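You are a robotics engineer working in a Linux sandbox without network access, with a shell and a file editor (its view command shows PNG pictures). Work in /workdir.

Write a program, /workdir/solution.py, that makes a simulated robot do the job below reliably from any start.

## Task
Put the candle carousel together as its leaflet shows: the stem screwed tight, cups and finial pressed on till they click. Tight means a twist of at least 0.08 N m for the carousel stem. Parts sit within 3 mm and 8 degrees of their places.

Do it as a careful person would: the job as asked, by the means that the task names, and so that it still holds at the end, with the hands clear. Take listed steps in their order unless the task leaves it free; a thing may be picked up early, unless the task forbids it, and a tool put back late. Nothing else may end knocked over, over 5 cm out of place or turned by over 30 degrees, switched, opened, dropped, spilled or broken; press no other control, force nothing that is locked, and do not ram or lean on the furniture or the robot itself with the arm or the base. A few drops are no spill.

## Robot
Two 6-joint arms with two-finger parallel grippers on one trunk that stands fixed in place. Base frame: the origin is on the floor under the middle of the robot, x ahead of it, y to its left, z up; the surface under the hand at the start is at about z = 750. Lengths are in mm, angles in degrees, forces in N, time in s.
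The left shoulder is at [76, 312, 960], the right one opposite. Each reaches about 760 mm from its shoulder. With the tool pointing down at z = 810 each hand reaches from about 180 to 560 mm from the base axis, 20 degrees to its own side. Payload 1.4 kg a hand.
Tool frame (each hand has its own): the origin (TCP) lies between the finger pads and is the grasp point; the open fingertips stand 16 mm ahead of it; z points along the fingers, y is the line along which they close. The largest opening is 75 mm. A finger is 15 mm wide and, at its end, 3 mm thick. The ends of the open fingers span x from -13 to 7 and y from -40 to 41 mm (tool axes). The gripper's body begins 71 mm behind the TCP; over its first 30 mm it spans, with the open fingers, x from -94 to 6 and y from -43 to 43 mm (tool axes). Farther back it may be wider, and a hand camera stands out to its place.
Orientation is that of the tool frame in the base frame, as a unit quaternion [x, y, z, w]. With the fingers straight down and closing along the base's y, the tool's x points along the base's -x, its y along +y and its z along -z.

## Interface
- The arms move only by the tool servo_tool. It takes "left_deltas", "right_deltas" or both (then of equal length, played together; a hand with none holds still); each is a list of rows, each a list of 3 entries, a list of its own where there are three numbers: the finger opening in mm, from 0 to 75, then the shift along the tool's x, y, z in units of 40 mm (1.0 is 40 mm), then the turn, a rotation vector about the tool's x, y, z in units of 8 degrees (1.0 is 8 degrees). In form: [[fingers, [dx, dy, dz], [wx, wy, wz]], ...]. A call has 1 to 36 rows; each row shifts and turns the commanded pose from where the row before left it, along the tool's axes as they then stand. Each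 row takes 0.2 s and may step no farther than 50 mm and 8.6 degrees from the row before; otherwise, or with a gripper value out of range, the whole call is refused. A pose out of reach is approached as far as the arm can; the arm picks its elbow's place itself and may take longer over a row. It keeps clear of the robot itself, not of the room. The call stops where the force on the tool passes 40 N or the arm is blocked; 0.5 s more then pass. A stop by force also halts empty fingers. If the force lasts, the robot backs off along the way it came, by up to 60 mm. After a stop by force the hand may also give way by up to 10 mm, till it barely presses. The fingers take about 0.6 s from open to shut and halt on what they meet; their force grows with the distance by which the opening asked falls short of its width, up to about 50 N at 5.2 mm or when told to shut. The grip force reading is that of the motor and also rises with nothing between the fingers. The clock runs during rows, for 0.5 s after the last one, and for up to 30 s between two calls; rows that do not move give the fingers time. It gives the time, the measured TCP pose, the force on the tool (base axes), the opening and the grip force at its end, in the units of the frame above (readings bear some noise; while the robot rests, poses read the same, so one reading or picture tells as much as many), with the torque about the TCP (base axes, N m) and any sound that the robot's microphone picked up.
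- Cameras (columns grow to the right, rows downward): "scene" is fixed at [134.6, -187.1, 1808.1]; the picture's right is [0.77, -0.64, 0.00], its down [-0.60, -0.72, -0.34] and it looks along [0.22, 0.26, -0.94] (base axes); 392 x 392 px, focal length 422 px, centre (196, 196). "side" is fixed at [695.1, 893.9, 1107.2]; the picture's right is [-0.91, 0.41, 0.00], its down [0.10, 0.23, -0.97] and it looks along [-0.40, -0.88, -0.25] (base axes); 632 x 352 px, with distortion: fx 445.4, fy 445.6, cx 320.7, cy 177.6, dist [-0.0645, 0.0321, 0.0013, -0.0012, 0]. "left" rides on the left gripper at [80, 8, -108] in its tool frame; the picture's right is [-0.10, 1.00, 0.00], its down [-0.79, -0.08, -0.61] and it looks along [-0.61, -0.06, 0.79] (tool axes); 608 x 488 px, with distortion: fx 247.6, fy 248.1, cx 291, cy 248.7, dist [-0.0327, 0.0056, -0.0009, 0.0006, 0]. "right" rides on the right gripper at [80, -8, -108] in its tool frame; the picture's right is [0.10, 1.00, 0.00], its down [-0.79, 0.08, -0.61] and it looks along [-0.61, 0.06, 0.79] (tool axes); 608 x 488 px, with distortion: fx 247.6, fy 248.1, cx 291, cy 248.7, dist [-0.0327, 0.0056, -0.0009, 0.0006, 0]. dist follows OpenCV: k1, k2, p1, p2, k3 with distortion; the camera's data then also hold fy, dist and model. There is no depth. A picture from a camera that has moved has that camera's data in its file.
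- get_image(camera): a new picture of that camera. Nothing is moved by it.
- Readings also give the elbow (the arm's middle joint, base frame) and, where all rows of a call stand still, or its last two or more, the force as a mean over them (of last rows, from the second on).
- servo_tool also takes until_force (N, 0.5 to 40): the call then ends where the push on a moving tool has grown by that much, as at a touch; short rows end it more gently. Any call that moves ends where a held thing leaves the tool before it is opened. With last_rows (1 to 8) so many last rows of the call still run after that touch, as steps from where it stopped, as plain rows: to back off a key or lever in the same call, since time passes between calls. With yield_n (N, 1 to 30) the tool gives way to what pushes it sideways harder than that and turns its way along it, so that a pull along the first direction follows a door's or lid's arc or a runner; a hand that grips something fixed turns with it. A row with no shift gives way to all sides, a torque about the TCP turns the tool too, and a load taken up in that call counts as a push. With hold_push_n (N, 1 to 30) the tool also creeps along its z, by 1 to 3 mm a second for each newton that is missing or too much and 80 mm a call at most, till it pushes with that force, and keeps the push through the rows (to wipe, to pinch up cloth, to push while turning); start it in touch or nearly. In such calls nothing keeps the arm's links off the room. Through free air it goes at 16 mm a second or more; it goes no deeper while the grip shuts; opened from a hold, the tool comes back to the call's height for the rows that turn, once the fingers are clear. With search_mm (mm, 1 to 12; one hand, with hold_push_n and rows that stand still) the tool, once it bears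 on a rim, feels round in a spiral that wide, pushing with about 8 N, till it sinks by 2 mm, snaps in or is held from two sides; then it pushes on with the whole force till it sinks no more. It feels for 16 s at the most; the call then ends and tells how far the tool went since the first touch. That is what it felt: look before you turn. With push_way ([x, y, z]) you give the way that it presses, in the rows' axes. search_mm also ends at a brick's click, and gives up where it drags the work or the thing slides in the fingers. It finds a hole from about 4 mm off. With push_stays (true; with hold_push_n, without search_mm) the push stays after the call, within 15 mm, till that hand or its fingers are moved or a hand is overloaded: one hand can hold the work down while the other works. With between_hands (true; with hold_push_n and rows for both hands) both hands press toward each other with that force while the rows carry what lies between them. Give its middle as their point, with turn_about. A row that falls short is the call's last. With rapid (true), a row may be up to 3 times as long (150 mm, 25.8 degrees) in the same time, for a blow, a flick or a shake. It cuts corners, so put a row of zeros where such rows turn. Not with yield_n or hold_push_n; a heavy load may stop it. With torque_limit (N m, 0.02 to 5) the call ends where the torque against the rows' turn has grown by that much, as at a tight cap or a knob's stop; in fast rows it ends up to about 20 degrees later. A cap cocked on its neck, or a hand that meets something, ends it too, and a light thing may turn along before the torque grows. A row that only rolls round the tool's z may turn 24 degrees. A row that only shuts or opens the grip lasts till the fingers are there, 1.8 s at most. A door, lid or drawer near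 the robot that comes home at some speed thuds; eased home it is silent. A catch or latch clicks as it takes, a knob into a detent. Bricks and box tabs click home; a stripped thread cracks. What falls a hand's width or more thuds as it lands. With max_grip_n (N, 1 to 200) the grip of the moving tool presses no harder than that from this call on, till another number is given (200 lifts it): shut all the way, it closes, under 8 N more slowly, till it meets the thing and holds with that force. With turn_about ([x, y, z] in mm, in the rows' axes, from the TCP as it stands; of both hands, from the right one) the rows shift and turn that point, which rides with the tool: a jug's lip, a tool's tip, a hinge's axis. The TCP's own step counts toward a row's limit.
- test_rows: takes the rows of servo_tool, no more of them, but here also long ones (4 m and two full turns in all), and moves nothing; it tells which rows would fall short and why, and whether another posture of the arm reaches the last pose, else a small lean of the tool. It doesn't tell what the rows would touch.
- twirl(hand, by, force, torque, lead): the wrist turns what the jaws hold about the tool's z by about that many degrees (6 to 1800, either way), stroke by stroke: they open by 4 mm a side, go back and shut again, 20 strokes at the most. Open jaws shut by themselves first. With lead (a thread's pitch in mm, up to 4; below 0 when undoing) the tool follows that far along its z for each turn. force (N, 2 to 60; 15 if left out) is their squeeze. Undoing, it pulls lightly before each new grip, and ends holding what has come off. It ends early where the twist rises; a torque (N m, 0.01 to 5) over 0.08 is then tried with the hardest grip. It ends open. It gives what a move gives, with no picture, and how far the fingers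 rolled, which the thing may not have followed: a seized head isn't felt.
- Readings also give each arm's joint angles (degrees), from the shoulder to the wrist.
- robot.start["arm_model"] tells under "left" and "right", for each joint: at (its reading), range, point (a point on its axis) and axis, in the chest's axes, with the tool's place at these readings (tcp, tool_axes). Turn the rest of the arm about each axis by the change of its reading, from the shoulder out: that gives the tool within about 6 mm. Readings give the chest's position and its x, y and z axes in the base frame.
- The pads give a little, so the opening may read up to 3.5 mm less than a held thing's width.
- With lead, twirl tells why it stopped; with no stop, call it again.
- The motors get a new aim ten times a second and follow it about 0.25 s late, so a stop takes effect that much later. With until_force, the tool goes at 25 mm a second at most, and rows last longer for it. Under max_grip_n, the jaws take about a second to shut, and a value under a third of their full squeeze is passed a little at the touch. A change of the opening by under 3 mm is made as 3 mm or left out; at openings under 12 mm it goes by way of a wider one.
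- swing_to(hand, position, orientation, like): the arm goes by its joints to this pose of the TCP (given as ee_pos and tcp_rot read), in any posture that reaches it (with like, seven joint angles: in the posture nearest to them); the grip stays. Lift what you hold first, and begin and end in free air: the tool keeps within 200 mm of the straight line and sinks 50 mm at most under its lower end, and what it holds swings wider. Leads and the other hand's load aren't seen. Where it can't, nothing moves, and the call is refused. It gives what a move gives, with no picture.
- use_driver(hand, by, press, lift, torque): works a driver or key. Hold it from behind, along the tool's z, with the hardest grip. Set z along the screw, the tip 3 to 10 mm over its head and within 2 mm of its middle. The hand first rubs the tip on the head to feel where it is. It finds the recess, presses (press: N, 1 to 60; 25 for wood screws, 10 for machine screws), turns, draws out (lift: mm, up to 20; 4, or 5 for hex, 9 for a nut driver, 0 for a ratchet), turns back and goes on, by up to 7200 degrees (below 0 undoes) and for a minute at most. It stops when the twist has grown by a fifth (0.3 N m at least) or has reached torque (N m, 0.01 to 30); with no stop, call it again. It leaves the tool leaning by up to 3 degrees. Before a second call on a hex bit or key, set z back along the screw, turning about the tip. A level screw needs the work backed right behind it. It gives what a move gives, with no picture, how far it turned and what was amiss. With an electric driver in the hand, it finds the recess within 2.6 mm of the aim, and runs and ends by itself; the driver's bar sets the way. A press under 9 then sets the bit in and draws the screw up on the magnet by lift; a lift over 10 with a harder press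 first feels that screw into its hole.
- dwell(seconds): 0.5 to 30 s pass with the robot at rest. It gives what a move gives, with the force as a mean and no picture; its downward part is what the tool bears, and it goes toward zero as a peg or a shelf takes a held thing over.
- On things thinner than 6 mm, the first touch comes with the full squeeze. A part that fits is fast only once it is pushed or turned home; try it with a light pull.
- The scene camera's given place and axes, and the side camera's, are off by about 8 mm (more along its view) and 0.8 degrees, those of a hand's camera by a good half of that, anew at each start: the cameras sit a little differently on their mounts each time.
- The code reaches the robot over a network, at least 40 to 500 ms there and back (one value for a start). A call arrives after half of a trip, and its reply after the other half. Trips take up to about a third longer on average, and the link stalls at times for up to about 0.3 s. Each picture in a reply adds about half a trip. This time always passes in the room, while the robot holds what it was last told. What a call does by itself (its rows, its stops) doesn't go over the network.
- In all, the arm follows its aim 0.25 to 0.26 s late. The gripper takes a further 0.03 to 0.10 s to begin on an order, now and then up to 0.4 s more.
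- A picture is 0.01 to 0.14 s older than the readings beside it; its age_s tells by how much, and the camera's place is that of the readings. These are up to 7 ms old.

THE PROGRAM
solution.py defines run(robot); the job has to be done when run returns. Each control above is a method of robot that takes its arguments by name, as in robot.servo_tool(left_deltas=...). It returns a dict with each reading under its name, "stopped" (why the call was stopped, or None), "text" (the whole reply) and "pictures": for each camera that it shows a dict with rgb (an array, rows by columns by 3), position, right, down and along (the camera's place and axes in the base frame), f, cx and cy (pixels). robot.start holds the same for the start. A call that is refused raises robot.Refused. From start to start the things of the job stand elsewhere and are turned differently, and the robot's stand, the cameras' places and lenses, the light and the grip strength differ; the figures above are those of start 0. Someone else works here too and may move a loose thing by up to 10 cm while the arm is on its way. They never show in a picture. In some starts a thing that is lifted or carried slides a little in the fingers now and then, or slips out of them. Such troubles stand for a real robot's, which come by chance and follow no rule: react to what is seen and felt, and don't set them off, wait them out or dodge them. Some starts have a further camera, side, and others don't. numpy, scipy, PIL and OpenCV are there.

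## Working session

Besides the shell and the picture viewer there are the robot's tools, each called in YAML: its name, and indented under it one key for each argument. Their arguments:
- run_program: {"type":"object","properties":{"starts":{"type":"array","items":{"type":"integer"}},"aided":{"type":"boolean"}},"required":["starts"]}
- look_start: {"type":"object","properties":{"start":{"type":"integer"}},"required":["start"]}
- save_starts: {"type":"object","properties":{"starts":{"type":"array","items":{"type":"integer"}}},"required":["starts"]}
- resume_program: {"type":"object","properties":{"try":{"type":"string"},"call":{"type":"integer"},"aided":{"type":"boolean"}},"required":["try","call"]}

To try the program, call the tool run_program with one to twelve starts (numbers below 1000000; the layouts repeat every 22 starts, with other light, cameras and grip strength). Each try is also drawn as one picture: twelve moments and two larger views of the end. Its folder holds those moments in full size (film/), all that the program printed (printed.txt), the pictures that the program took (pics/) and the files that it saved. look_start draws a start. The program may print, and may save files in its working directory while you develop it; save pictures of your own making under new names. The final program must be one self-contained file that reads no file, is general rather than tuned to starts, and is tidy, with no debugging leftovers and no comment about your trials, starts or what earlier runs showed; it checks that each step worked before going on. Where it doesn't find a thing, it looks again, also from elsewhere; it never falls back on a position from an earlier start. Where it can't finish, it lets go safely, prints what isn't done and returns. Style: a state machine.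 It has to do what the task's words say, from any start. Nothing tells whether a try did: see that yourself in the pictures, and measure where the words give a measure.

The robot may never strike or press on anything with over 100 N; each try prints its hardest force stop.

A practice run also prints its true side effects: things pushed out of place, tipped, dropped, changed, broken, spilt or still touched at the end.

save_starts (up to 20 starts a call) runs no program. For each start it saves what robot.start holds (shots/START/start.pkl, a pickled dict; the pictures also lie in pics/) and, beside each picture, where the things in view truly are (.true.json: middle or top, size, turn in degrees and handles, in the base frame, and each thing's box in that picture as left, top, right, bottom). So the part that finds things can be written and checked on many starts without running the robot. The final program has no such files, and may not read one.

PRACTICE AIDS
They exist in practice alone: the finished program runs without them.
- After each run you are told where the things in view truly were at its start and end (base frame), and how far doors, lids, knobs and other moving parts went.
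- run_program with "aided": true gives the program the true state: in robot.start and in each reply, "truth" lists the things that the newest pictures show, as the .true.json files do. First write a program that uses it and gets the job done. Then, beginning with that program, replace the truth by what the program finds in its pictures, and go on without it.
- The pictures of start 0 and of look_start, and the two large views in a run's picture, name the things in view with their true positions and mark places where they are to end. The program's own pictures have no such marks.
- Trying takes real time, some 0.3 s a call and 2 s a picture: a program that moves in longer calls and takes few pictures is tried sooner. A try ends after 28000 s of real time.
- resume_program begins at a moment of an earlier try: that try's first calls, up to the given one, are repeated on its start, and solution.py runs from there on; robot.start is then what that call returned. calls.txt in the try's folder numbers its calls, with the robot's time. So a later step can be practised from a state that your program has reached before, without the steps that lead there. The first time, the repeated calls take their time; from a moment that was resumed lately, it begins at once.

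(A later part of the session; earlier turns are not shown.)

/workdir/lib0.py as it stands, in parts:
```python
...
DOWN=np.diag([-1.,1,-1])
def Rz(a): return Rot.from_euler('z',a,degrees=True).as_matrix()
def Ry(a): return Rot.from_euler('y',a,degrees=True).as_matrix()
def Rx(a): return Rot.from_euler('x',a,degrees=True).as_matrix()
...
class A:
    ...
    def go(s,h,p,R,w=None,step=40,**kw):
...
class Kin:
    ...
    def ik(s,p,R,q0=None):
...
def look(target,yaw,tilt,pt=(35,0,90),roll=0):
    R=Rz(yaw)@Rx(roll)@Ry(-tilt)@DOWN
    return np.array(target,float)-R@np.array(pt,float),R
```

View /workdir/v1.png

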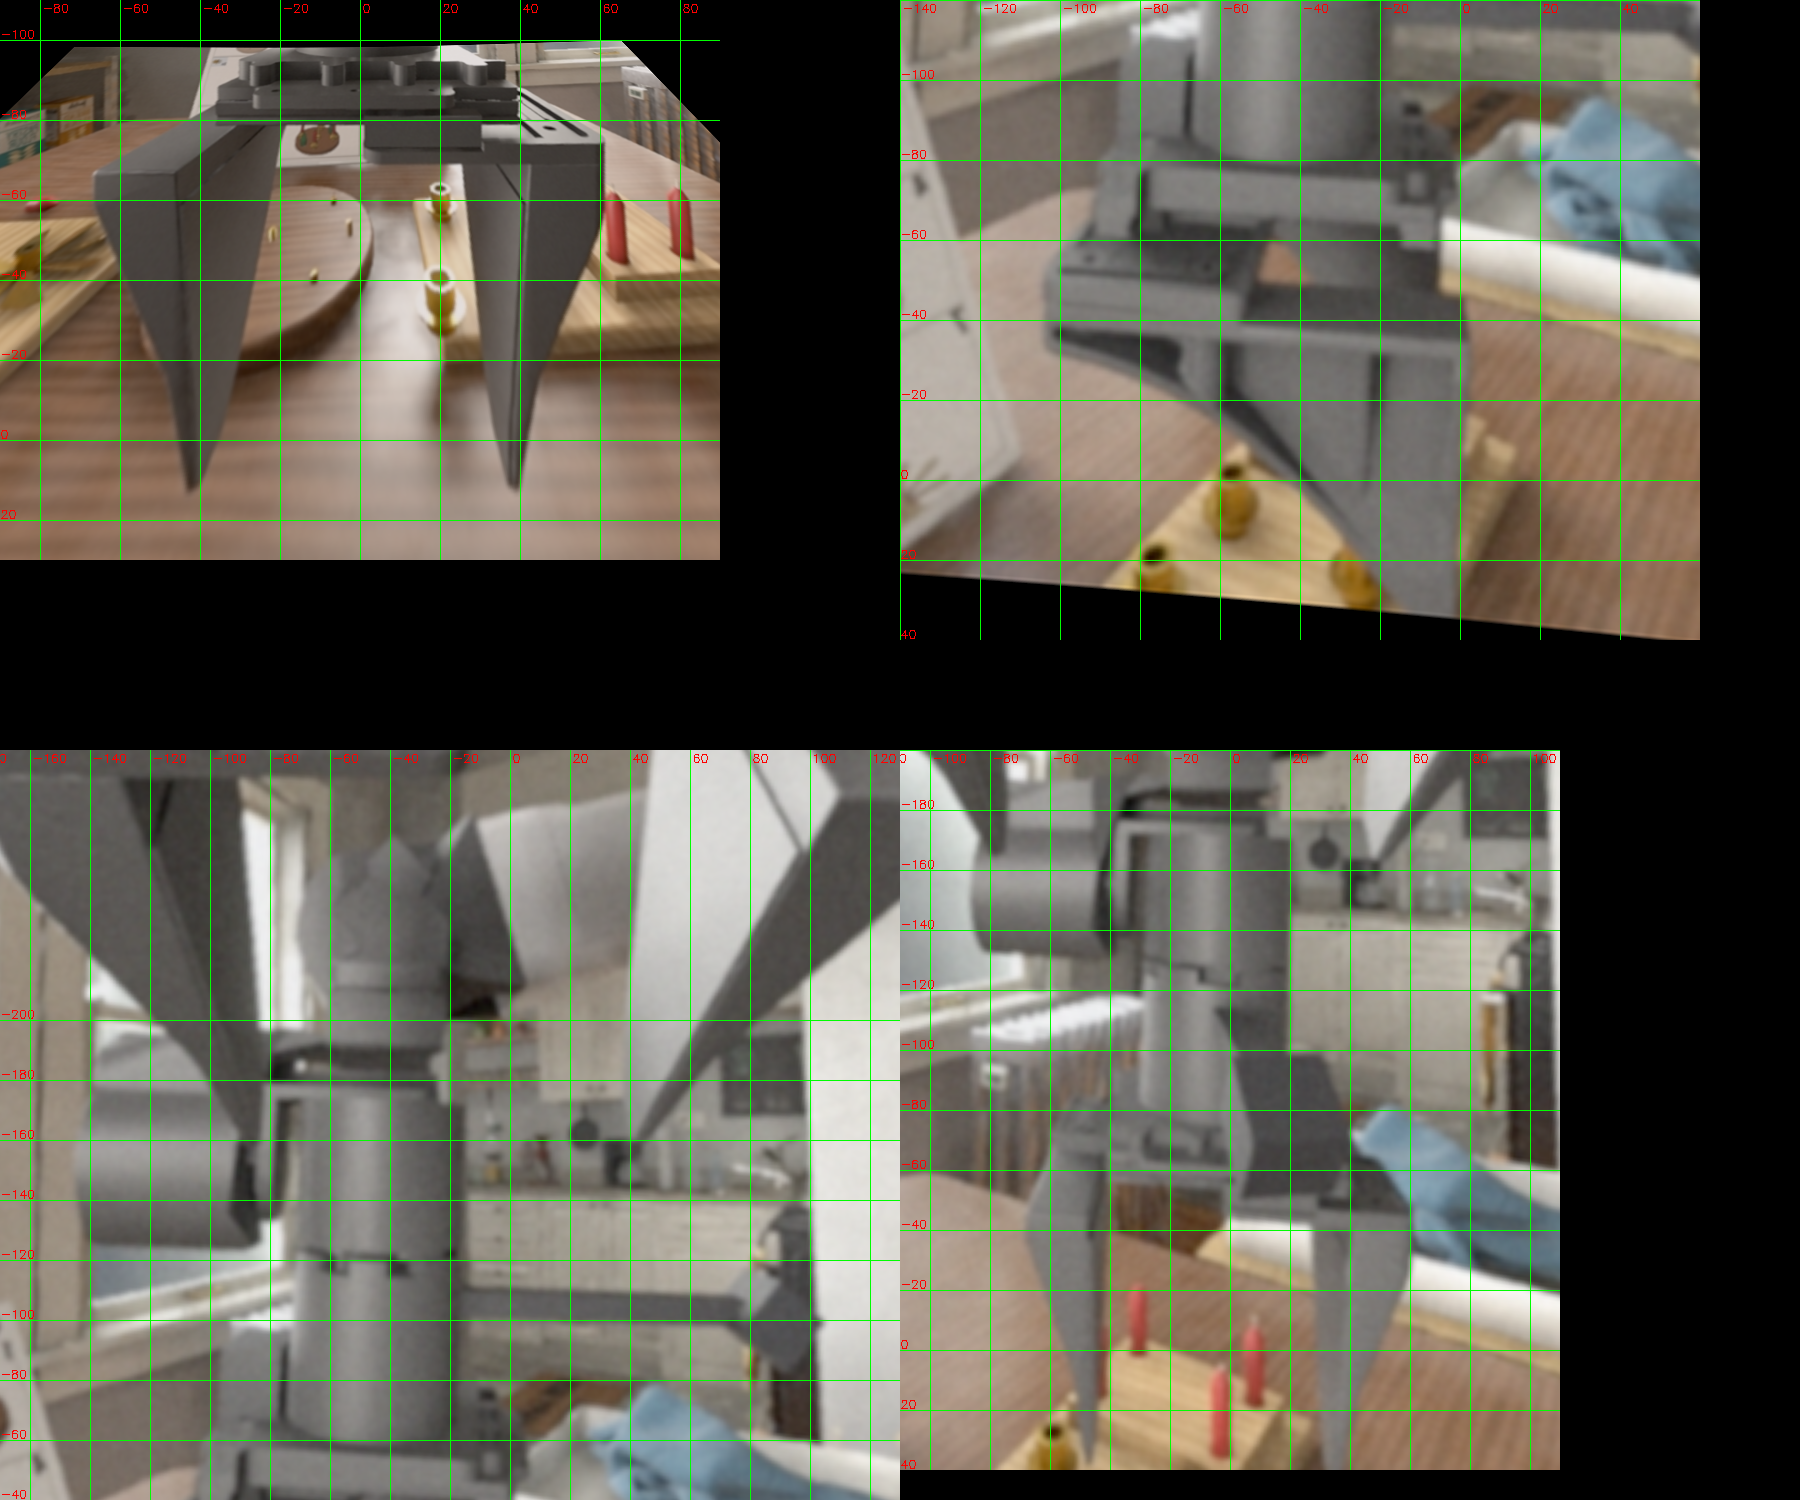

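```bash
cd /workdir; cat lib0.py > solution.py; cat >> solution.py <<'E'
def run(robot):
    a=A(robot); 
    pl=[t for t in robot.start['truth'] if t['name']=='carousel plinth'][0]['centre']; c=np.array([pl[0],pl[1],772.])
    rng=np.random.default_rng(int(abs(robot.start['left_ee_pos'][0]*10)))
    data=[]
    def pic(h,tag):
        r=robot.dwell(seconds=0.5)
        im=robot.get_image(camera=h)
        data.append(dict(h=h,r=r,pic=im['pictures'][h],cmd=a.cmd[h],truth=im['truth'],tag=tag))
    for h,sg in (('left',1),('right',-1)):
        a.go(h,[270,sg*330,980],Ry(-10)@DOWN)
    for h,sg in (('left',1),('right',-1)):
        K=Kin(robot.start,h); L=[]
        a.go(h,[260,sg*150,900],DOWN); pic(h,'f')
        a.go(h,[260,sg*150,900],DOWN,20); pic(h,'f')
        a.go(h,[260,sg*150,980],DOWN,75)
        for tg,yaw in (([480,sg*380,760],sg*10),([480,sg*220,760],-sg*15),([480,sg*80,760],-sg*30)):
            a.go(h,*look(tg,yaw,20,(25,0,215))); pic(h,'s')
        while len(L)<12:
            yaw=-sg*30+rng.uniform(-100,100); tilt=rng.uniform(-35,45); roll=rng.uniform(-15,15)
            R=Rz(yaw)@Rx(roll)@Ry(-tilt)@DOWN
            p=c-R@np.array([rng.uniform(-30,45),rng.uniform(-60,60),rng.uniform(80,190)])
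            cam=p+R@np.array([80,0,-108]); tl=R.T@(c-cam)
            if tl[0]/tl[2]<-0.35: continue
            if p[2]<850 or cam[2]<890 or ((p[1]<c[1]-160 or cam[1]<c[1]-200) and min(p[2],cam[2]-30)<935) or cam[1]>c[1]+200 and cam[2]<900: continue
            q,e,m=K.ik(p,R)
            if e<0.5 and m>6: L.append((yaw,p,R))
        L.sort(key=lambda x:x[0])
        a.go(h,[400,sg*50,980],Ry(-25)@DOWN)
        for _,p,R in L:
            r=a.go(h,p,R); 
            if r['stopped']: print('stop',r['stopped']); break
            pic(h,'p')
        a.go(h,[400,sg*50,980],Ry(-25)@DOWN)
        a.go(h,[270,sg*330,980],Ry(-10)@DOWN)
    pickle.dump((robot.start,data),open('data.pkl','wb'))
E
```

```text
(no output)
```

run_program:
  starts: [2,5,7,10,12,17,18,21]
  aided: true

```text
start 2: the program ran to its end; ended at 128 s after 112 calls; force stops 0; side effects: none; picture: runs/009_start2/film.png
truly, at the start (base frame, mm): carousel plinth middle [484.0, 50.0, 766.0], turned -90.0 degrees; carousel candle middle [422.0, 325.0, 798.0], turned 90.0 degrees; carousel candle middle [512.0, 325.0, 798.0], turned 90.0 degrees; carousel candle middle [422.0, 375.0, 798.0], turned 90.0 degrees; carousel candle middle [512.0, 375.0, 798.0], turned 90.0 degrees; wooden fir tree middle [507.0, -275.0, 795.0], turned -90.0 degrees; wooden fir tree middle [427.0, -225.0, 795.0], turned -90.0 degrees; vane wheel middle [467.0, -145.0, 776.0], turned -90.0 degrees; candle cup middle [429.0, 161.0, 765.0], turned 57.0 degrees; candle cup middle [492.0, 191.0, 780.0], turned 171.0 degrees; candle cup middle [427.0, 270.0, 780.0], turned 90.0 degrees; candle cup middle [507.0, 270.0, 780.0], turned 90.0 degrees; carousel stem middle [427.0, -275.0, 836.0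], turned -90.0 degrees; finial middle [371.0, -253.0, 758.0], turned 169.0 degrees; trimmings board middle [467.0, -195.0, 762.0], turned -180.0 degrees; candle board middle [467.0, 295.0, 767.0], turned 0.0 degrees
truly, at the end (base frame, mm): carousel plinth middle [484.0, 50.0, 766.0], turned -90.0 degrees; carousel candle middle [422.0, 325.0, 798.0], turned 90.0 degrees; carousel candle middle [512.0, 325.0, 798.0], turned 90.0 degrees; carousel candle middle [422.0, 375.0, 798.0], turned 90.0 degrees; carousel candle middle [512.0, 375.0, 798.0], turned 90.0 degrees; wooden fir tree middle [507.0, -275.0, 795.0], turned -90.0 degrees; wooden fir tree middle [427.0, -225.0, 795.0], turned -90.0 degrees; vane wheel middle [467.0, -145.0, 776.0], turned -90.0 degrees; candle cup middle [429.0, 161.0, 765.0], turned 57.0 degrees; candle cup middle [492.0, 191.0, 780.0], turned 171.0 degrees; candle cup middle [427.0, 270.0, 780.0], turned 90.0 degrees; candle cup middle [507.0, 270.0, 780.0], turned 90.0 degrees; carousel stem middle [427.0, -275.0, 836.0], turned -90.0 degrees; finial middle [371.0, -253.0, 758.0], turned 169.0 degrees; candle board middle [467.0, 295.0, 767.0], turned 0.0 degrees; trimmings board middle [467.0, -195.0, 762.0], turned -180.0 degrees

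start 5: the program ran to its end; ended at 115 s after 112 calls; force stops 0; side effects: none; picture: runs/009_start5/film.png
truly, at the start (base frame, mm): carousel plinth middle [484.0, 100.0, 766.0], turned -90.0 degrees; carousel candle middle [428.0, 375.0, 798.0], turned 88.0 degrees; carousel candle middle [518.0, 372.0, 798.0], turned 88.0 degrees; carousel candle middle [429.0, 425.0, 798.0], turned 88.0 degrees; carousel candle middle [519.0, 422.0, 798.0], turned 88.0 degrees; wooden fir tree middle [522.0, -169.0, 795.0], turned -98.0 degrees; wooden fir tree middle [427.0, -175.0, 795.0], turned -90.0 degrees; vane wheel middle [467.0, -77.0, 776.0], turned -14.0 degrees; candle cup middle [404.0, 242.0, 780.0], turned 67.0 degrees; candle cup middle [476.0, 218.0, 766.0], turned 9.0 degrees; candle cup middle [400.0, 309.0, 780.0], turned -176.0 degrees; candle cup middle [486.0, 328.0, 780.0], turned 130.0 degrees; carousel stem middle [427.0, -225.0, 836.0], turned -90.0 degrees; finial middle [465.0, -187.0, 774.0], turned 35.0 degrees; candle board middle [472.0, 344.0, 767.0], turned -2.0 degrees; trimmings board middle [467.0, -145.0, 762.0], turned -180.0 degrees
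truly, at the end (base frame, mm): carousel plinth middle [484.0, 100.0, 766.0], turned -90.0 degrees; carousel candle middle [428.0, 375.0, 798.0], turned 88.0 degrees; carousel candle middle [518.0, 372.0, 798.0], turned 88.0 degrees; carousel candle middle [429.0, 425.0, 798.0], turned 88.0 degrees; carousel candle middle [519.0, 422.0, 798.0], turned 88.0 degrees; wooden fir tree middle [522.0, -169.0, 795.0], turned -98.0 degrees; wooden fir tree middle [427.0, -175.0, 795.0], turned -90.0 degrees; vane wheel middle [467.0, -77.0, 776.0], turned -14.0 degrees; candle cup middle [404.0, 242.0, 780.0], turned 67.0 degrees; candle cup middle [476.0, 218.0, 766.0], turned 9.0 degrees; candle cup middle [400.0, 309.0, 780.0], turned -176.0 degrees; candle cup middle [486.0, 328.0, 780.0], turned 130.0 degrees; carousel stem middle [427.0, -225.0, 836.0], turned -90.0 degrees; finial middle [465.0, -187.0, 774.0], turned 35.0 degrees; candle board middle [472.0, 344.0, 767.0], turned -2.0 degrees; trimmings board middle [467.0, -145.0, 762.0], turned -180.0 degrees

start 7: the program ran to its end; ended at 137 s after 112 calls; force stops 0; side effects: none; picture: runs/009_start7/film.png
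truly, at the start (base frame, mm): carousel plinth middle [500.0, 94.0, 766.0], turned -89.0 degrees; carousel candle middle [425.0, 379.0, 798.0], turned 92.0 degrees; carousel candle middle [515.0, 382.0, 798.0], turned 92.0 degrees; carousel candle middle [423.0, 429.0, 798.0], turned 92.0 degrees; carousel candle middle [513.0, 432.0, 798.0], turned 92.0 degrees; wooden fir tree middle [583.0, -145.0, 763.0], turned -103.0 degrees; wooden fir tree middle [427.0, -175.0, 795.0], turned -90.0 degrees; vane wheel middle [467.0, -95.0, 776.0], turned -90.0 degrees; candle cup middle [416.0, 223.0, 766.0], turned -2.0 degrees; candle cup middle [488.0, 214.0, 764.0], turned 126.0 degrees; candle cup middle [456.0, 330.0, 780.0], turned 90.0 degrees; candle cup middle [511.0, 327.0, 780.0], turned 92.0 degrees; carousel stem middle [427.0, -225.0, 836.0], turned -90.0 degrees; finial middle [471.0, -188.0, 774.0], turned 56.0 degrees; candle board middle [470.0, 351.0, 767.0], turned 2.0 degrees; blue gym shorts middle [370.0, 798.0, 785.0], its own corners (two of the hem, then the upper outer ends) [[401.0, 841.0, 755.0], [303.0, 821.0, 755.0], [304.0, 859.0, 774.0], [380.0, 908.0, 756.0]], the middle of its top edge [284.0, 796.0, 807.0], 21% lying open
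truly, at the end (base frame, mm): carousel plinth middle [500.0, 94.0, 766.0], turned -89.0 degrees; carousel candle middle [425.0, 379.0, 798.0], turned 92.0 degrees; carousel candle middle [515.0, 382.0, 798.0], turned 92.0 degrees; carousel candle middle [423.0, 429.0, 798.0], turned 92.0 degrees; carousel candle middle [513.0, 432.0, 798.0], turned 92.0 degrees; wooden fir tree middle [583.0, -145.0, 763.0], turned -103.0 degrees; wooden fir tree middle [427.0, -175.0, 795.0], turned -90.0 degrees; vane wheel middle [467.0, -95.0, 776.0], turned -90.0 degrees; candle cup middle [416.0, 223.0, 766.0], turned -2.0 degrees; candle cup middle [488.0, 214.0, 764.0], turned 126.0 degrees; candle cup middle [456.0, 330.0, 780.0], turned 90.0 degrees; candle cup middle [511.0, 327.0, 780.0], turned 92.0 degrees; carousel stem middle [427.0, -225.0, 836.0], turned -90.0 degrees; finial middle [471.0, -188.0, 774.0], turned 56.0 degrees; candle board middle [470.0, 351.0, 767.0], turned 2.0 degrees; trimmings board middle [467.0, -145.0, 762.0], turned -180.0 degrees

start 10: the program ran to its end; ended at 153 s after 112 calls; force stops 0; side effects: none; picture: runs/009_start10/film.png
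truly, at the start (base frame, mm): carousel plinth middle [463.0, 49.0, 766.0], turned 95.0 degrees; carousel candle middle [472.0, 325.0, 798.0], turned 90.0 degrees; carousel candle middle [562.0, 325.0, 798.0], turned 90.0 degrees; carousel candle middle [472.0, 375.0, 798.0], turned 90.0 degrees; carousel candle middle [562.0, 375.0, 798.0], turned 90.0 degrees; wooden fir tree middle [381.0, -205.0, 763.0], turned -85.0 degrees; wooden fir tree middle [384.0, -106.0, 763.0], turned 100.0 degrees; vane wheel middle [517.0, -145.0, 776.0], turned -90.0 degrees; candle cup middle [445.0, 244.0, 780.0], turned -169.0 degrees; candle cup middle [528.0, 216.0, 780.0], turned -146.0 degrees; candle cup middle [505.0, 278.0, 780.0], turned -120.0 degrees; candle cup middle [557.0, 270.0, 780.0], turned 90.0 degrees; carousel stem middle [477.0, -275.0, 836.0], turned -90.0 degrees; finial middle [557.0, -225.0, 781.0], turned -90.0 degrees; blue gym shorts middle [420.0, 748.0, 785.0], its own corners (two of the hem, then the upper outer ends) [[451.0, 791.0, 755.0], [353.0, 771.0, 755.0], [354.0, 809.0, 774.0], [430.0, 858.0, 756.0]], the middle of its top edge [334.0, 746.0, 807.0], 21% lying open; shallow washing basket middle [410.0, 740.0, 772.0], turned 0.0 degrees
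truly, at the end (base frame, mm): carousel plinth middle [463.0, 49.0, 766.0], turned 95.0 degrees; carousel candle middle [472.0, 325.0, 798.0], turned 90.0 degrees; carousel candle middle [562.0, 325.0, 798.0], turned 90.0 degrees; carousel candle middle [472.0, 375.0, 798.0], turned 90.0 degrees; carousel candle middle [562.0, 375.0, 798.0], turned 90.0 degrees; wooden fir tree middle [381.0, -205.0, 763.0], turned -85.0 degrees; wooden fir tree middle [384.0, -106.0, 763.0], turned 100.0 degrees; vane wheel middle [517.0, -145.0, 776.0], turned -90.0 degrees; candle cup middle [445.0, 244.0, 780.0], turned -169.0 degrees; candle cup middle [528.0, 216.0, 780.0], turned -146.0 degrees; candle cup middle [505.0, 278.0, 780.0], turned -120.0 degrees; candle cup middle [557.0, 270.0, 780.0], turned 90.0 degrees; carousel stem middle [477.0, -275.0, 836.0], turned -90.0 degrees; finial middle [557.0, -225.0, 781.0], turned -90.0 degrees; candle board middle [517.0, 295.0, 767.0], turned 0.0 degrees; trimmings board middle [517.0, -195.0, 762.0], turned -180.0 degrees

start 12: the program ran to its end; ended at 98 s after 86 calls; force stops 0; side effects: none; picture: runs/009_start12/film.png
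truly, at the start (base frame, mm): carousel plinth middle [553.0, -59.0, 766.0], turned -90.0 degrees; carousel candle middle [472.0, 225.0, 798.0], turned 90.0 degrees; carousel candle middle [562.0, 225.0, 798.0], turned 90.0 degrees; carousel candle middle [472.0, 275.0, 798.0], turned 90.0 degrees; carousel candle middle [562.0, 275.0, 798.0], turned 90.0 degrees; wooden fir tree middle [383.0, -210.0, 763.0], turned -86.0 degrees; wooden fir tree middle [396.0, -314.0, 763.0], turned -81.0 degrees; vane wheel middle [542.0, -243.0, 776.0], turned 2.0 degrees; candle cup middle [504.0, 61.0, 765.0], turned 173.0 degrees; candle cup middle [563.0, 117.0, 780.0], turned -95.0 degrees; candle cup middle [451.0, 182.0, 780.0], turned -51.0 degrees; candle cup middle [557.0, 170.0, 780.0], turned 90.0 degrees; carousel stem middle [477.0, -375.0, 836.0], turned -90.0 degrees; finial middle [603.0, -337.0, 758.0], turned -148.0 degrees; blue gym shorts middle [420.0, 648.0, 785.0], its own corners (two of the hem, then the upper outer ends) [[451.0, 691.0, 755.0], [353.0, 671.0, 755.0], [354.0, 709.0, 774.0], [430.0, 758.0, 756.0]], the middle of its top edge [334.0, 646.0, 807.0], 21% lying open; shallow washing basket middle [410.0, 640.0, 772.0], turned 0.0 degrees
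truly, at the end (base frame, mm): carousel plinth middle [553.0, -59.0, 766.0], turned -90.0 degrees; carousel candle middle [472.0, 225.0, 798.0], turned 90.0 degrees; carousel candle middle [562.0, 225.0, 798.0], turned 90.0 degrees; carousel candle middle [472.0, 275.0, 798.0], turned 90.0 degrees; carousel candle middle [562.0, 275.0, 798.0], turned 90.0 degrees; wooden fir tree middle [383.0, -210.0, 763.0], turned -86.0 degrees; wooden fir tree middle [396.0, -314.0, 763.0], turned -81.0 degrees; vane wheel middle [542.0, -243.0, 776.0], turned 2.0 degrees; candle cup middle [504.0, 61.0, 765.0], turned 173.0 degrees; candle cup middle [563.0, 117.0, 780.0], turned -95.0 degrees; candle cup middle [451.0, 182.0, 780.0], turned -51.0 degrees; candle cup middle [557.0, 170.0, 780.0], turned 90.0 degrees; carousel stem middle [477.0, -375.0, 836.0], turned -90.0 degrees; finial middle [603.0, -337.0, 758.0], turned -148.0 degrees; trimmings board middle [517.0, -295.0, 762.0], turned -180.0 degrees; candle board middle [517.0, 195.0, 767.0], turned 0.0 degrees
stop stopped in row 2 (left hand): the arm was blocked; the commanded pose is now the measured one

start 17: the program ran to its end; ended at 114 s after 112 calls; force stops 0; side effects: none; picture: runs/009_start17/film.png
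truly, at the start (base frame, mm): carousel plinth middle [554.0, -48.0, 766.0], turned -85.0 degrees; carousel candle middle [472.0, 225.0, 798.0], turned 90.0 degrees; carousel candle middle [562.0, 225.0, 798.0], turned 90.0 degrees; carousel candle middle [472.0, 275.0, 798.0], turned 90.0 degrees; carousel candle middle [562.0, 275.0, 798.0], turned 90.0 degrees; wooden fir tree middle [568.0, -370.0, 795.0], turned -60.0 degrees; wooden fir tree middle [477.0, -325.0, 795.0], turned -90.0 degrees; vane wheel middle [517.0, -245.0, 776.0], turned -90.0 degrees; candle cup middle [491.0, 172.0, 780.0], turned 77.0 degrees; candle cup middle [557.0, 110.0, 780.0], turned 90.0 degrees; candle cup middle [416.0, 155.0, 764.0], turned -155.0 degrees; candle cup middle [556.0, 180.0, 780.0], turned 136.0 degrees; carousel stem middle [477.0, -375.0, 836.0], turned -90.0 degrees; finial middle [516.0, -339.0, 774.0], turned -94.0 degrees; trimmings board middle [517.0, -295.0, 762.0], turned -180.0 degrees; blue gym shorts middle [420.0, 648.0, 785.0], its own corners (two of the hem, then the upper outer ends) [[451.0, 691.0, 755.0], [353.0, 671.0, 755.0], [354.0, 709.0, 774.0], [430.0, 758.0, 756.0]], the middle of its top edge [334.0, 646.0, 807.0], 21% lying open
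truly, at the end (base frame, mm): carousel plinth middle [554.0, -48.0, 766.0], turned -85.0 degrees; carousel candle middle [472.0, 225.0, 798.0], turned 90.0 degrees; carousel candle middle [562.0, 225.0, 798.0], turned 90.0 degrees; carousel candle middle [472.0, 275.0, 798.0], turned 90.0 degrees; carousel candle middle [562.0, 275.0, 798.0], turned 90.0 degrees; wooden fir tree middle [568.0, -370.0, 795.0], turned -60.0 degrees; wooden fir tree middle [477.0, -325.0, 795.0], turned -90.0 degrees; vane wheel middle [517.0, -245.0, 776.0], turned -90.0 degrees; candle cup middle [491.0, 172.0, 780.0], turned 77.0 degrees; candle cup middle [557.0, 110.0, 780.0], turned 90.0 degrees; candle cup middle [416.0, 155.0, 764.0], turned -155.0 degrees; candle cup middle [556.0, 180.0, 780.0], turned 136.0 degrees; carousel stem middle [477.0, -375.0, 836.0], turned -90.0 degrees; finial middle [516.0, -339.0, 774.0], turned -94.0 degrees; trimmings board middle [517.0, -295.0, 762.0], turned -180.0 degrees; candle board middle [517.0, 195.0, 767.0], turned 0.0 degrees

start 18: the program ran to its end; ended at 121 s after 112 calls; force stops 0; side effects: none; picture: runs/009_start18/film.png
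truly, at the start (base frame, mm): carousel plinth middle [471.0, 95.0, 766.0], turned 179.0 degrees; carousel candle middle [471.0, 380.0, 798.0], turned 91.0 degrees; carousel candle middle [561.0, 382.0, 798.0], turned 91.0 degrees; carousel candle middle [470.0, 430.0, 798.0], turned 91.0 degrees; carousel candle middle [560.0, 432.0, 798.0], turned 91.0 degrees; wooden fir tree middle [642.0, -49.0, 763.0], turned 91.0 degrees; wooden fir tree middle [513.0, -159.0, 795.0], turned 111.0 degrees; vane wheel middle [493.0, -71.0, 776.0], turned -3.0 degrees; candle cup middle [500.0, 267.0, 780.0], turned 175.0 degrees; candle cup middle [555.0, 243.0, 780.0], turned 67.0 degrees; candle cup middle [428.0, 265.0, 766.0], turned -110.0 degrees; candle cup middle [558.0, 327.0, 780.0], turned 91.0 degrees; carousel stem middle [477.0, -225.0, 836.0], turned -90.0 degrees; finial middle [605.0, -258.0, 758.0], turned -162.0 degrees; candle board middle [517.0, 351.0, 767.0], turned 1.0 degrees; trimmings board middle [517.0, -145.0, 762.0], turned -180.0 degrees
truly, at the end (base frame, mm): carousel plinth middle [471.0, 95.0, 766.0], turned 179.0 degrees; carousel candle middle [471.0, 380.0, 798.0], turned 91.0 degrees; carousel candle middle [561.0, 382.0, 798.0], turned 91.0 degrees; carousel candle middle [470.0, 430.0, 798.0], turned 91.0 degrees; carousel candle middle [560.0, 432.0, 798.0], turned 91.0 degrees; wooden fir tree middle [642.0, -49.0, 763.0], turned 91.0 degrees; wooden fir tree middle [513.0, -159.0, 795.0], turned 111.0 degrees; vane wheel middle [493.0, -71.0, 776.0], turned -3.0 degrees; candle cup middle [500.0, 267.0, 780.0], turned 175.0 degrees; candle cup middle [555.0, 243.0, 780.0], turned 67.0 degrees; candle cup middle [428.0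, 265.0, 766.0], turned -110.0 degrees; candle cup middle [558.0, 327.0, 780.0], turned 91.0 degrees; carousel stem middle [477.0, -225.0, 836.0], turned -90.0 degrees; finial middle [605.0, -258.0, 758.0], turned -162.0 degrees; candle board middle [517.0, 351.0, 767.0], turned 1.0 degrees; trimmings board middle [517.0, -145.0, 762.0], turned -180.0 degrees

start 21: the program ran to its end; ended at 123 s after 112 calls; force stops 0; side effects: none; picture: runs/009_start21/film.png
truly, at the start (base frame, mm): carousel plinth middle [516.0, -51.0, 766.0], turned -85.0 degrees; carousel candle middle [422.0, 225.0, 798.0], turned 90.0 degrees; carousel candle middle [512.0, 225.0, 798.0], turned 90.0 degrees; carousel candle middle [422.0, 275.0, 798.0], turned 90.0 degrees; carousel candle middle [512.0, 275.0, 798.0], turned 90.0 degrees; wooden fir tree middle [487.0, -374.0, 795.0], turned -169.0 degrees; wooden fir tree middle [352.0, -277.0, 763.0], turned -89.0 degrees; vane wheel middle [473.0, -223.0, 776.0], turned 177.0 degrees; candle cup middle [377.0, 113.0, 766.0], turned 130.0 degrees; candle cup middle [473.0, 109.0, 780.0], turned 93.0 degrees; candle cup middle [427.0, 170.0, 780.0], turned 90.0 degrees; candle cup middle [507.0, 170.0, 780.0], turned 90.0 degrees; carousel stem middle [427.0, -375.0, 836.0], turned -90.0 degrees; finial middle [507.0, -325.0, 781.0], turned -90.0 degrees; trimmings board middle [467.0, -295.0, 762.0], turned -180.0 degrees; blue gym shorts middle [370.0, 648.0, 785.0], its own corners (two of the hem, then the upper outer ends) [[401.0, 691.0, 755.0], [303.0, 671.0, 755.0], [304.0, 709.0, 774.0], [380.0, 758.0, 756.0]], the middle of its top edge [284.0, 646.0, 807.0], 21% lying open
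truly, at the end (base frame, mm): carousel plinth middle [516.0, -51.0, 766.0], turned -85.0 degrees; carousel candle middle [422.0, 225.0, 798.0], turned 90.0 degrees; carousel candle middle [512.0, 225.0, 798.0], turned 90.0 degrees; carousel candle middle [422.0, 275.0, 798.0], turned 90.0 degrees; carousel candle middle [512.0, 275.0, 798.0], turned 90.0 degrees; wooden fir tree middle [487.0, -374.0, 795.0], turned -169.0 degrees; wooden fir tree middle [352.0, -277.0, 763.0], turned -89.0 degrees; vane wheel middle [473.0, -223.0, 776.0], turned 177.0 degrees; candle cup middle [377.0, 113.0, 766.0], turned 130.0 degrees; candle cup middle [473.0, 109.0, 780.0], turned 93.0 degrees; candle cup middle [427.0, 170.0, 780.0], turned 90.0 degrees; candle cup middle [507.0, 170.0, 780.0], turned 90.0 degrees; carousel stem middle [427.0, -375.0, 836.0], turned -90.0 degrees; finial middle [507.0, -325.0, 781.0], turned -90.0 degrees; trimmings board middle [467.0, -295.0, 762.0], turned -180.0 degrees; candle board middle [467.0, 195.0, 767.0], turned 0.0 degrees
```

```bash
cd /workdir && ls && ls src runs && cat mk.sh && cat src/a_geom.py src/b_shapes.py
```

```text
core.py
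dbg.py
lib0.py
mk.sh
mont.py
obs.pkl
pics
runs
shots
solution.py
src
start0
t1.py
t2.py
t3.py
t4.py
t5.py
t6.py
t7.py
t8.py
tab.py
v1.png
v2.png
vis0.py
runs:
002_start1
004_start0
005_start0
006_start0
006_start3
007_start0
007_start22
007_start44
008_start0
009_start10
009_start12
009_start17
009_start18
009_start2
009_start21
009_start5
009_start7

src:
a_geom.py
b_shapes.py
c_vision.py
cat src/[a-y]_*.py > core.py
"""Puts the candle carousel together as its leaflet shows.

Lengths are in mm, angles in degrees, poses are 4 x 4 matrices in the base frame.
"""
import itertools

import cv2
import numpy as np
from scipy.spatial.transform import Rotation

# ---------------------------------------------------------------- geometry

X, Y, Z = np.eye(3)


def unit(v):
    v = np.asarray(v, float)
    return v / np.maximum(np.linalg.norm(v, axis=-1, keepdims=True), 1e-12)


def length(v):
    return float(np.linalg.norm(v))


def turn(rotvec):
    return cv2.Rodrigues(np.radians(np.asarray(rotvec, float)))[0]


def rotvec(matrix):
    return Rotation.from_matrix(matrix).as_rotvec(degrees=True)


def pose(position=(0, 0, 0), axes=None):
    out = np.eye(4)
    out[:3, 3] = position
    if axes is not None:
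        out[:3, :3] = axes
    return out


def inverse(a):
    return pose(-a[:3, :3].T @ a[:3, 3], a[:3, :3].T)


def apply(a, points):
    return np.asarray(points, float) @ a[:3, :3].T + a[:3, 3]


def shifted(a, by):
    return pose(a[:3, 3] + by, a[:3, :3])


def nudged(a, twist):
    """The pose shifted by twist[:3] and turned about its own origin by twist[3:]."""
    return pose(a[:3, 3] + twist[:3], turn(twist[3:]) @ a[:3, :3])


def twist_between(a, b):
    return np.r_[b[:3, 3] - a[:3, 3], rotvec(b[:3, :3] @ a[:3, :3].T)]


def angle_between(a, b):
    return float(np.degrees(np.arccos(np.clip(unit(a) @ unit(b), -1, 1))))


def swing(a, b):
    """The least rotation that takes direction a to direction b."""
    normal = np.cross(a, b)
    if length(normal) < 1e-9:
        normal = np.cross(a, X if abs(unit(a)[0]) < 0.9 else Y)
    return turn(unit(normal) * angle_between(a, b))


def heading(degrees):
    return turn(Z * degrees) @ X


def bearing(v):
    return float(np.degrees(np.arctan2(v[1], v[0])))


def tool_axes(yaw, tilt):
    """Fingers down, camera behind them as seen along yaw, fingertips leaning forward by tilt."""
    return turn(Z * yaw) @ turn(-Y * tilt) @ np.diag([-1.0, 1.0, -1.0])


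# ---------------------------------------------------------------- the kit

class Shape:
    """A turned part: (radius, height) corners from the foot up, about its own z."""

    def __init__(self, name, colour, corners):
        self.name, self.colour = name, colour
        corners = np.array(corners, float)
        self.profile = np.vstack([[0, corners[0, 1]], corners, [0, corners[-1, 1]]])
        self.radius, self.height = self.profile.max(axis=0)
        step = np.diff(self.profile, axis=0)
        self.normals = unit(np.c_[step[:, 1], -step[:, 0]])
        rising = step[:, 1] > 1e-6
        self.low, self.high = self.profile[:-1][rising], self.profile[1:][rising]

    def depth(self, eye, rays):
        """How far each ray from eye (own frame) goes till it meets the part; inf if it misses."""
        rise = np.where(np.abs(rays[:, 2:]) < 1e-9, 1e-9, rays[:, 2:])
        ends = (self.low[:, 1] - eye[2]) / rise, (self.high[:, 1] - eye[2]) / rise
        near, far = np.maximum(np.minimum(*ends), 0), np.maximum(*ends)
        slope = (self.high[:, 0] - self.low[:, 0]) / (self.high[:, 1] - self.low[:, 1])
        r0, r1 = self.low[:, 0] + slope * (eye[2] - self.low[:, 1]), slope * rise
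        a = (rays[:, :2] ** 2).sum(axis=1, keepdims=True) - r1 ** 2
        b = rays[:, :2] @ eye[:2, None] - r0 * r1
        c = eye[:2] @ eye[:2] - r0 ** 2
        closest = np.clip(-b / np.where(np.abs(a) < 1e-9, 1e-9, a), near, far)
        out = np.full(near.shape, np.inf)
        for t in (far, closest, near):
            out = np.where((a * t * t + 2 * b * t + c < 0) & (far > near), t, out)
        return out.min(axis=1)

    def outline(self, eye, spacing):
        """Points of the silhouette as seen from eye (own frame), and their outward normals."""
        away = max(length(eye[:2]), 1e-6)
        limbs, points, normals = [], [], []
        for p, q, n in zip(self.profile[:-1], self.profile[1:], self.normals):
            side = n[0] * p[0] - n[1] * (eye[2] - p[1])
            cosine = side / (n[0] * away) if n[0] > 1e-6 else np.sign(side)
            limbs.append(np.arccos(np.clip(cosine, -1, 1)))
            count = int(length(q - p) / spacing + 0.5)
            if abs(cosine) < 1 and count:
                along = p + (q - p) * (np.arange(count)[:, None] + 0.5) / count
                points.append(np.c_[along, np.full(count, limbs[-1])])
                normals.append(np.tile(n, (count, 1)))
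        for i, p in enumerate(self.profile[1:-1]):
            first, last = sorted(limbs[i:i + 2])
            count = int((last - first) * p[0] / spacing + 0.5)
            n, m = self.normals[i:i + 2]
            if count and n[0] * m[1] - n[1] * m[0] > 0:
                angles = first + (last - first) * (np.arange(count) + 0.5) / count
                points.append(np.c_[np.tile(p, (count, 1)), angles])
                across = unit(np.c_[np.full(count, p[1] - eye[2]), away * np.cos(angles) - p[0]])
                normals.append(across * np.sign(across @ (n + m))[:, None])
        if not points:
            return np.zeros((0, 3)), np.zeros((0, 3))
        points, normals = np.vstack(points), np.vstack(normals)
        angles = np.arctan2(eye[1], eye[0]) + np.r_[points[:, 2], -points[:, 2]]
        radial = np.c_[np.cos(angles), np.sin(angles)]
        points, normals = (np.c_[radial * v[:, :1], v[:, 1]]
                           for v in (np.tile(points, (2, 1)), np.tile(normals, (2, 1))))
        free = np.isinf(self.depth(eye, unit(points + 0.7 * normals - eye)))
        return points[free], normals[free]


TABLE_Z, BOARD_Z, PLINTH_Z = 750.0, 766.0, 772.0
PLINTH = Shape('plinth', 'walnut', [(92, -22), (92, -3), (89, 0)])
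SCREW = Shape('screw', 'pin', [(3, 0), (3, 10.3), (2.3, 11)])
STUD = Shape('stud', 'pin', [(3, 0), (3, 5.7), (2.2, 6.5)])
DOWEL = Shape('dowel', 'pin', [(3, 0), (3, 10.3), (2.3, 11)])
STEM = Shape('stem', 'brass', [(12, 0), (12, 12), (4, 20), (4, 100), (10, 100), (10, 113), (2, 114)])
NEEDLE = Shape('needle', 'steel', [(2, 114), (2, 140), (1, 141)])
CUP = Shape('cup', 'brass', [(9.5, 0), (9.5, 10), (16, 11), (16, 12), (10, 12), (10, 28)])
TREE = Shape('tree', 'green', [(13, 0), (13, 24), (9, 33), (10.5, 33), (6.5, 43), (8, 43), (0.3, 58)])
CANDLE = Shape('candle', 'red', [(6.5, 0), (6.5, 54), (2.5, 59)])
WHEEL = Shape('vane wheel', 'brass', [(7, 0), (7, 21)])
FINIAL = Shape('finial', 'red', [(8, 0), (8, 15), (0.3, 30)])
STUD_PLACES = [68 * heading(a) for a in (45, 135, 225, 315)]
DOWEL_PLACES = [70 * Y, -70 * Y]
```

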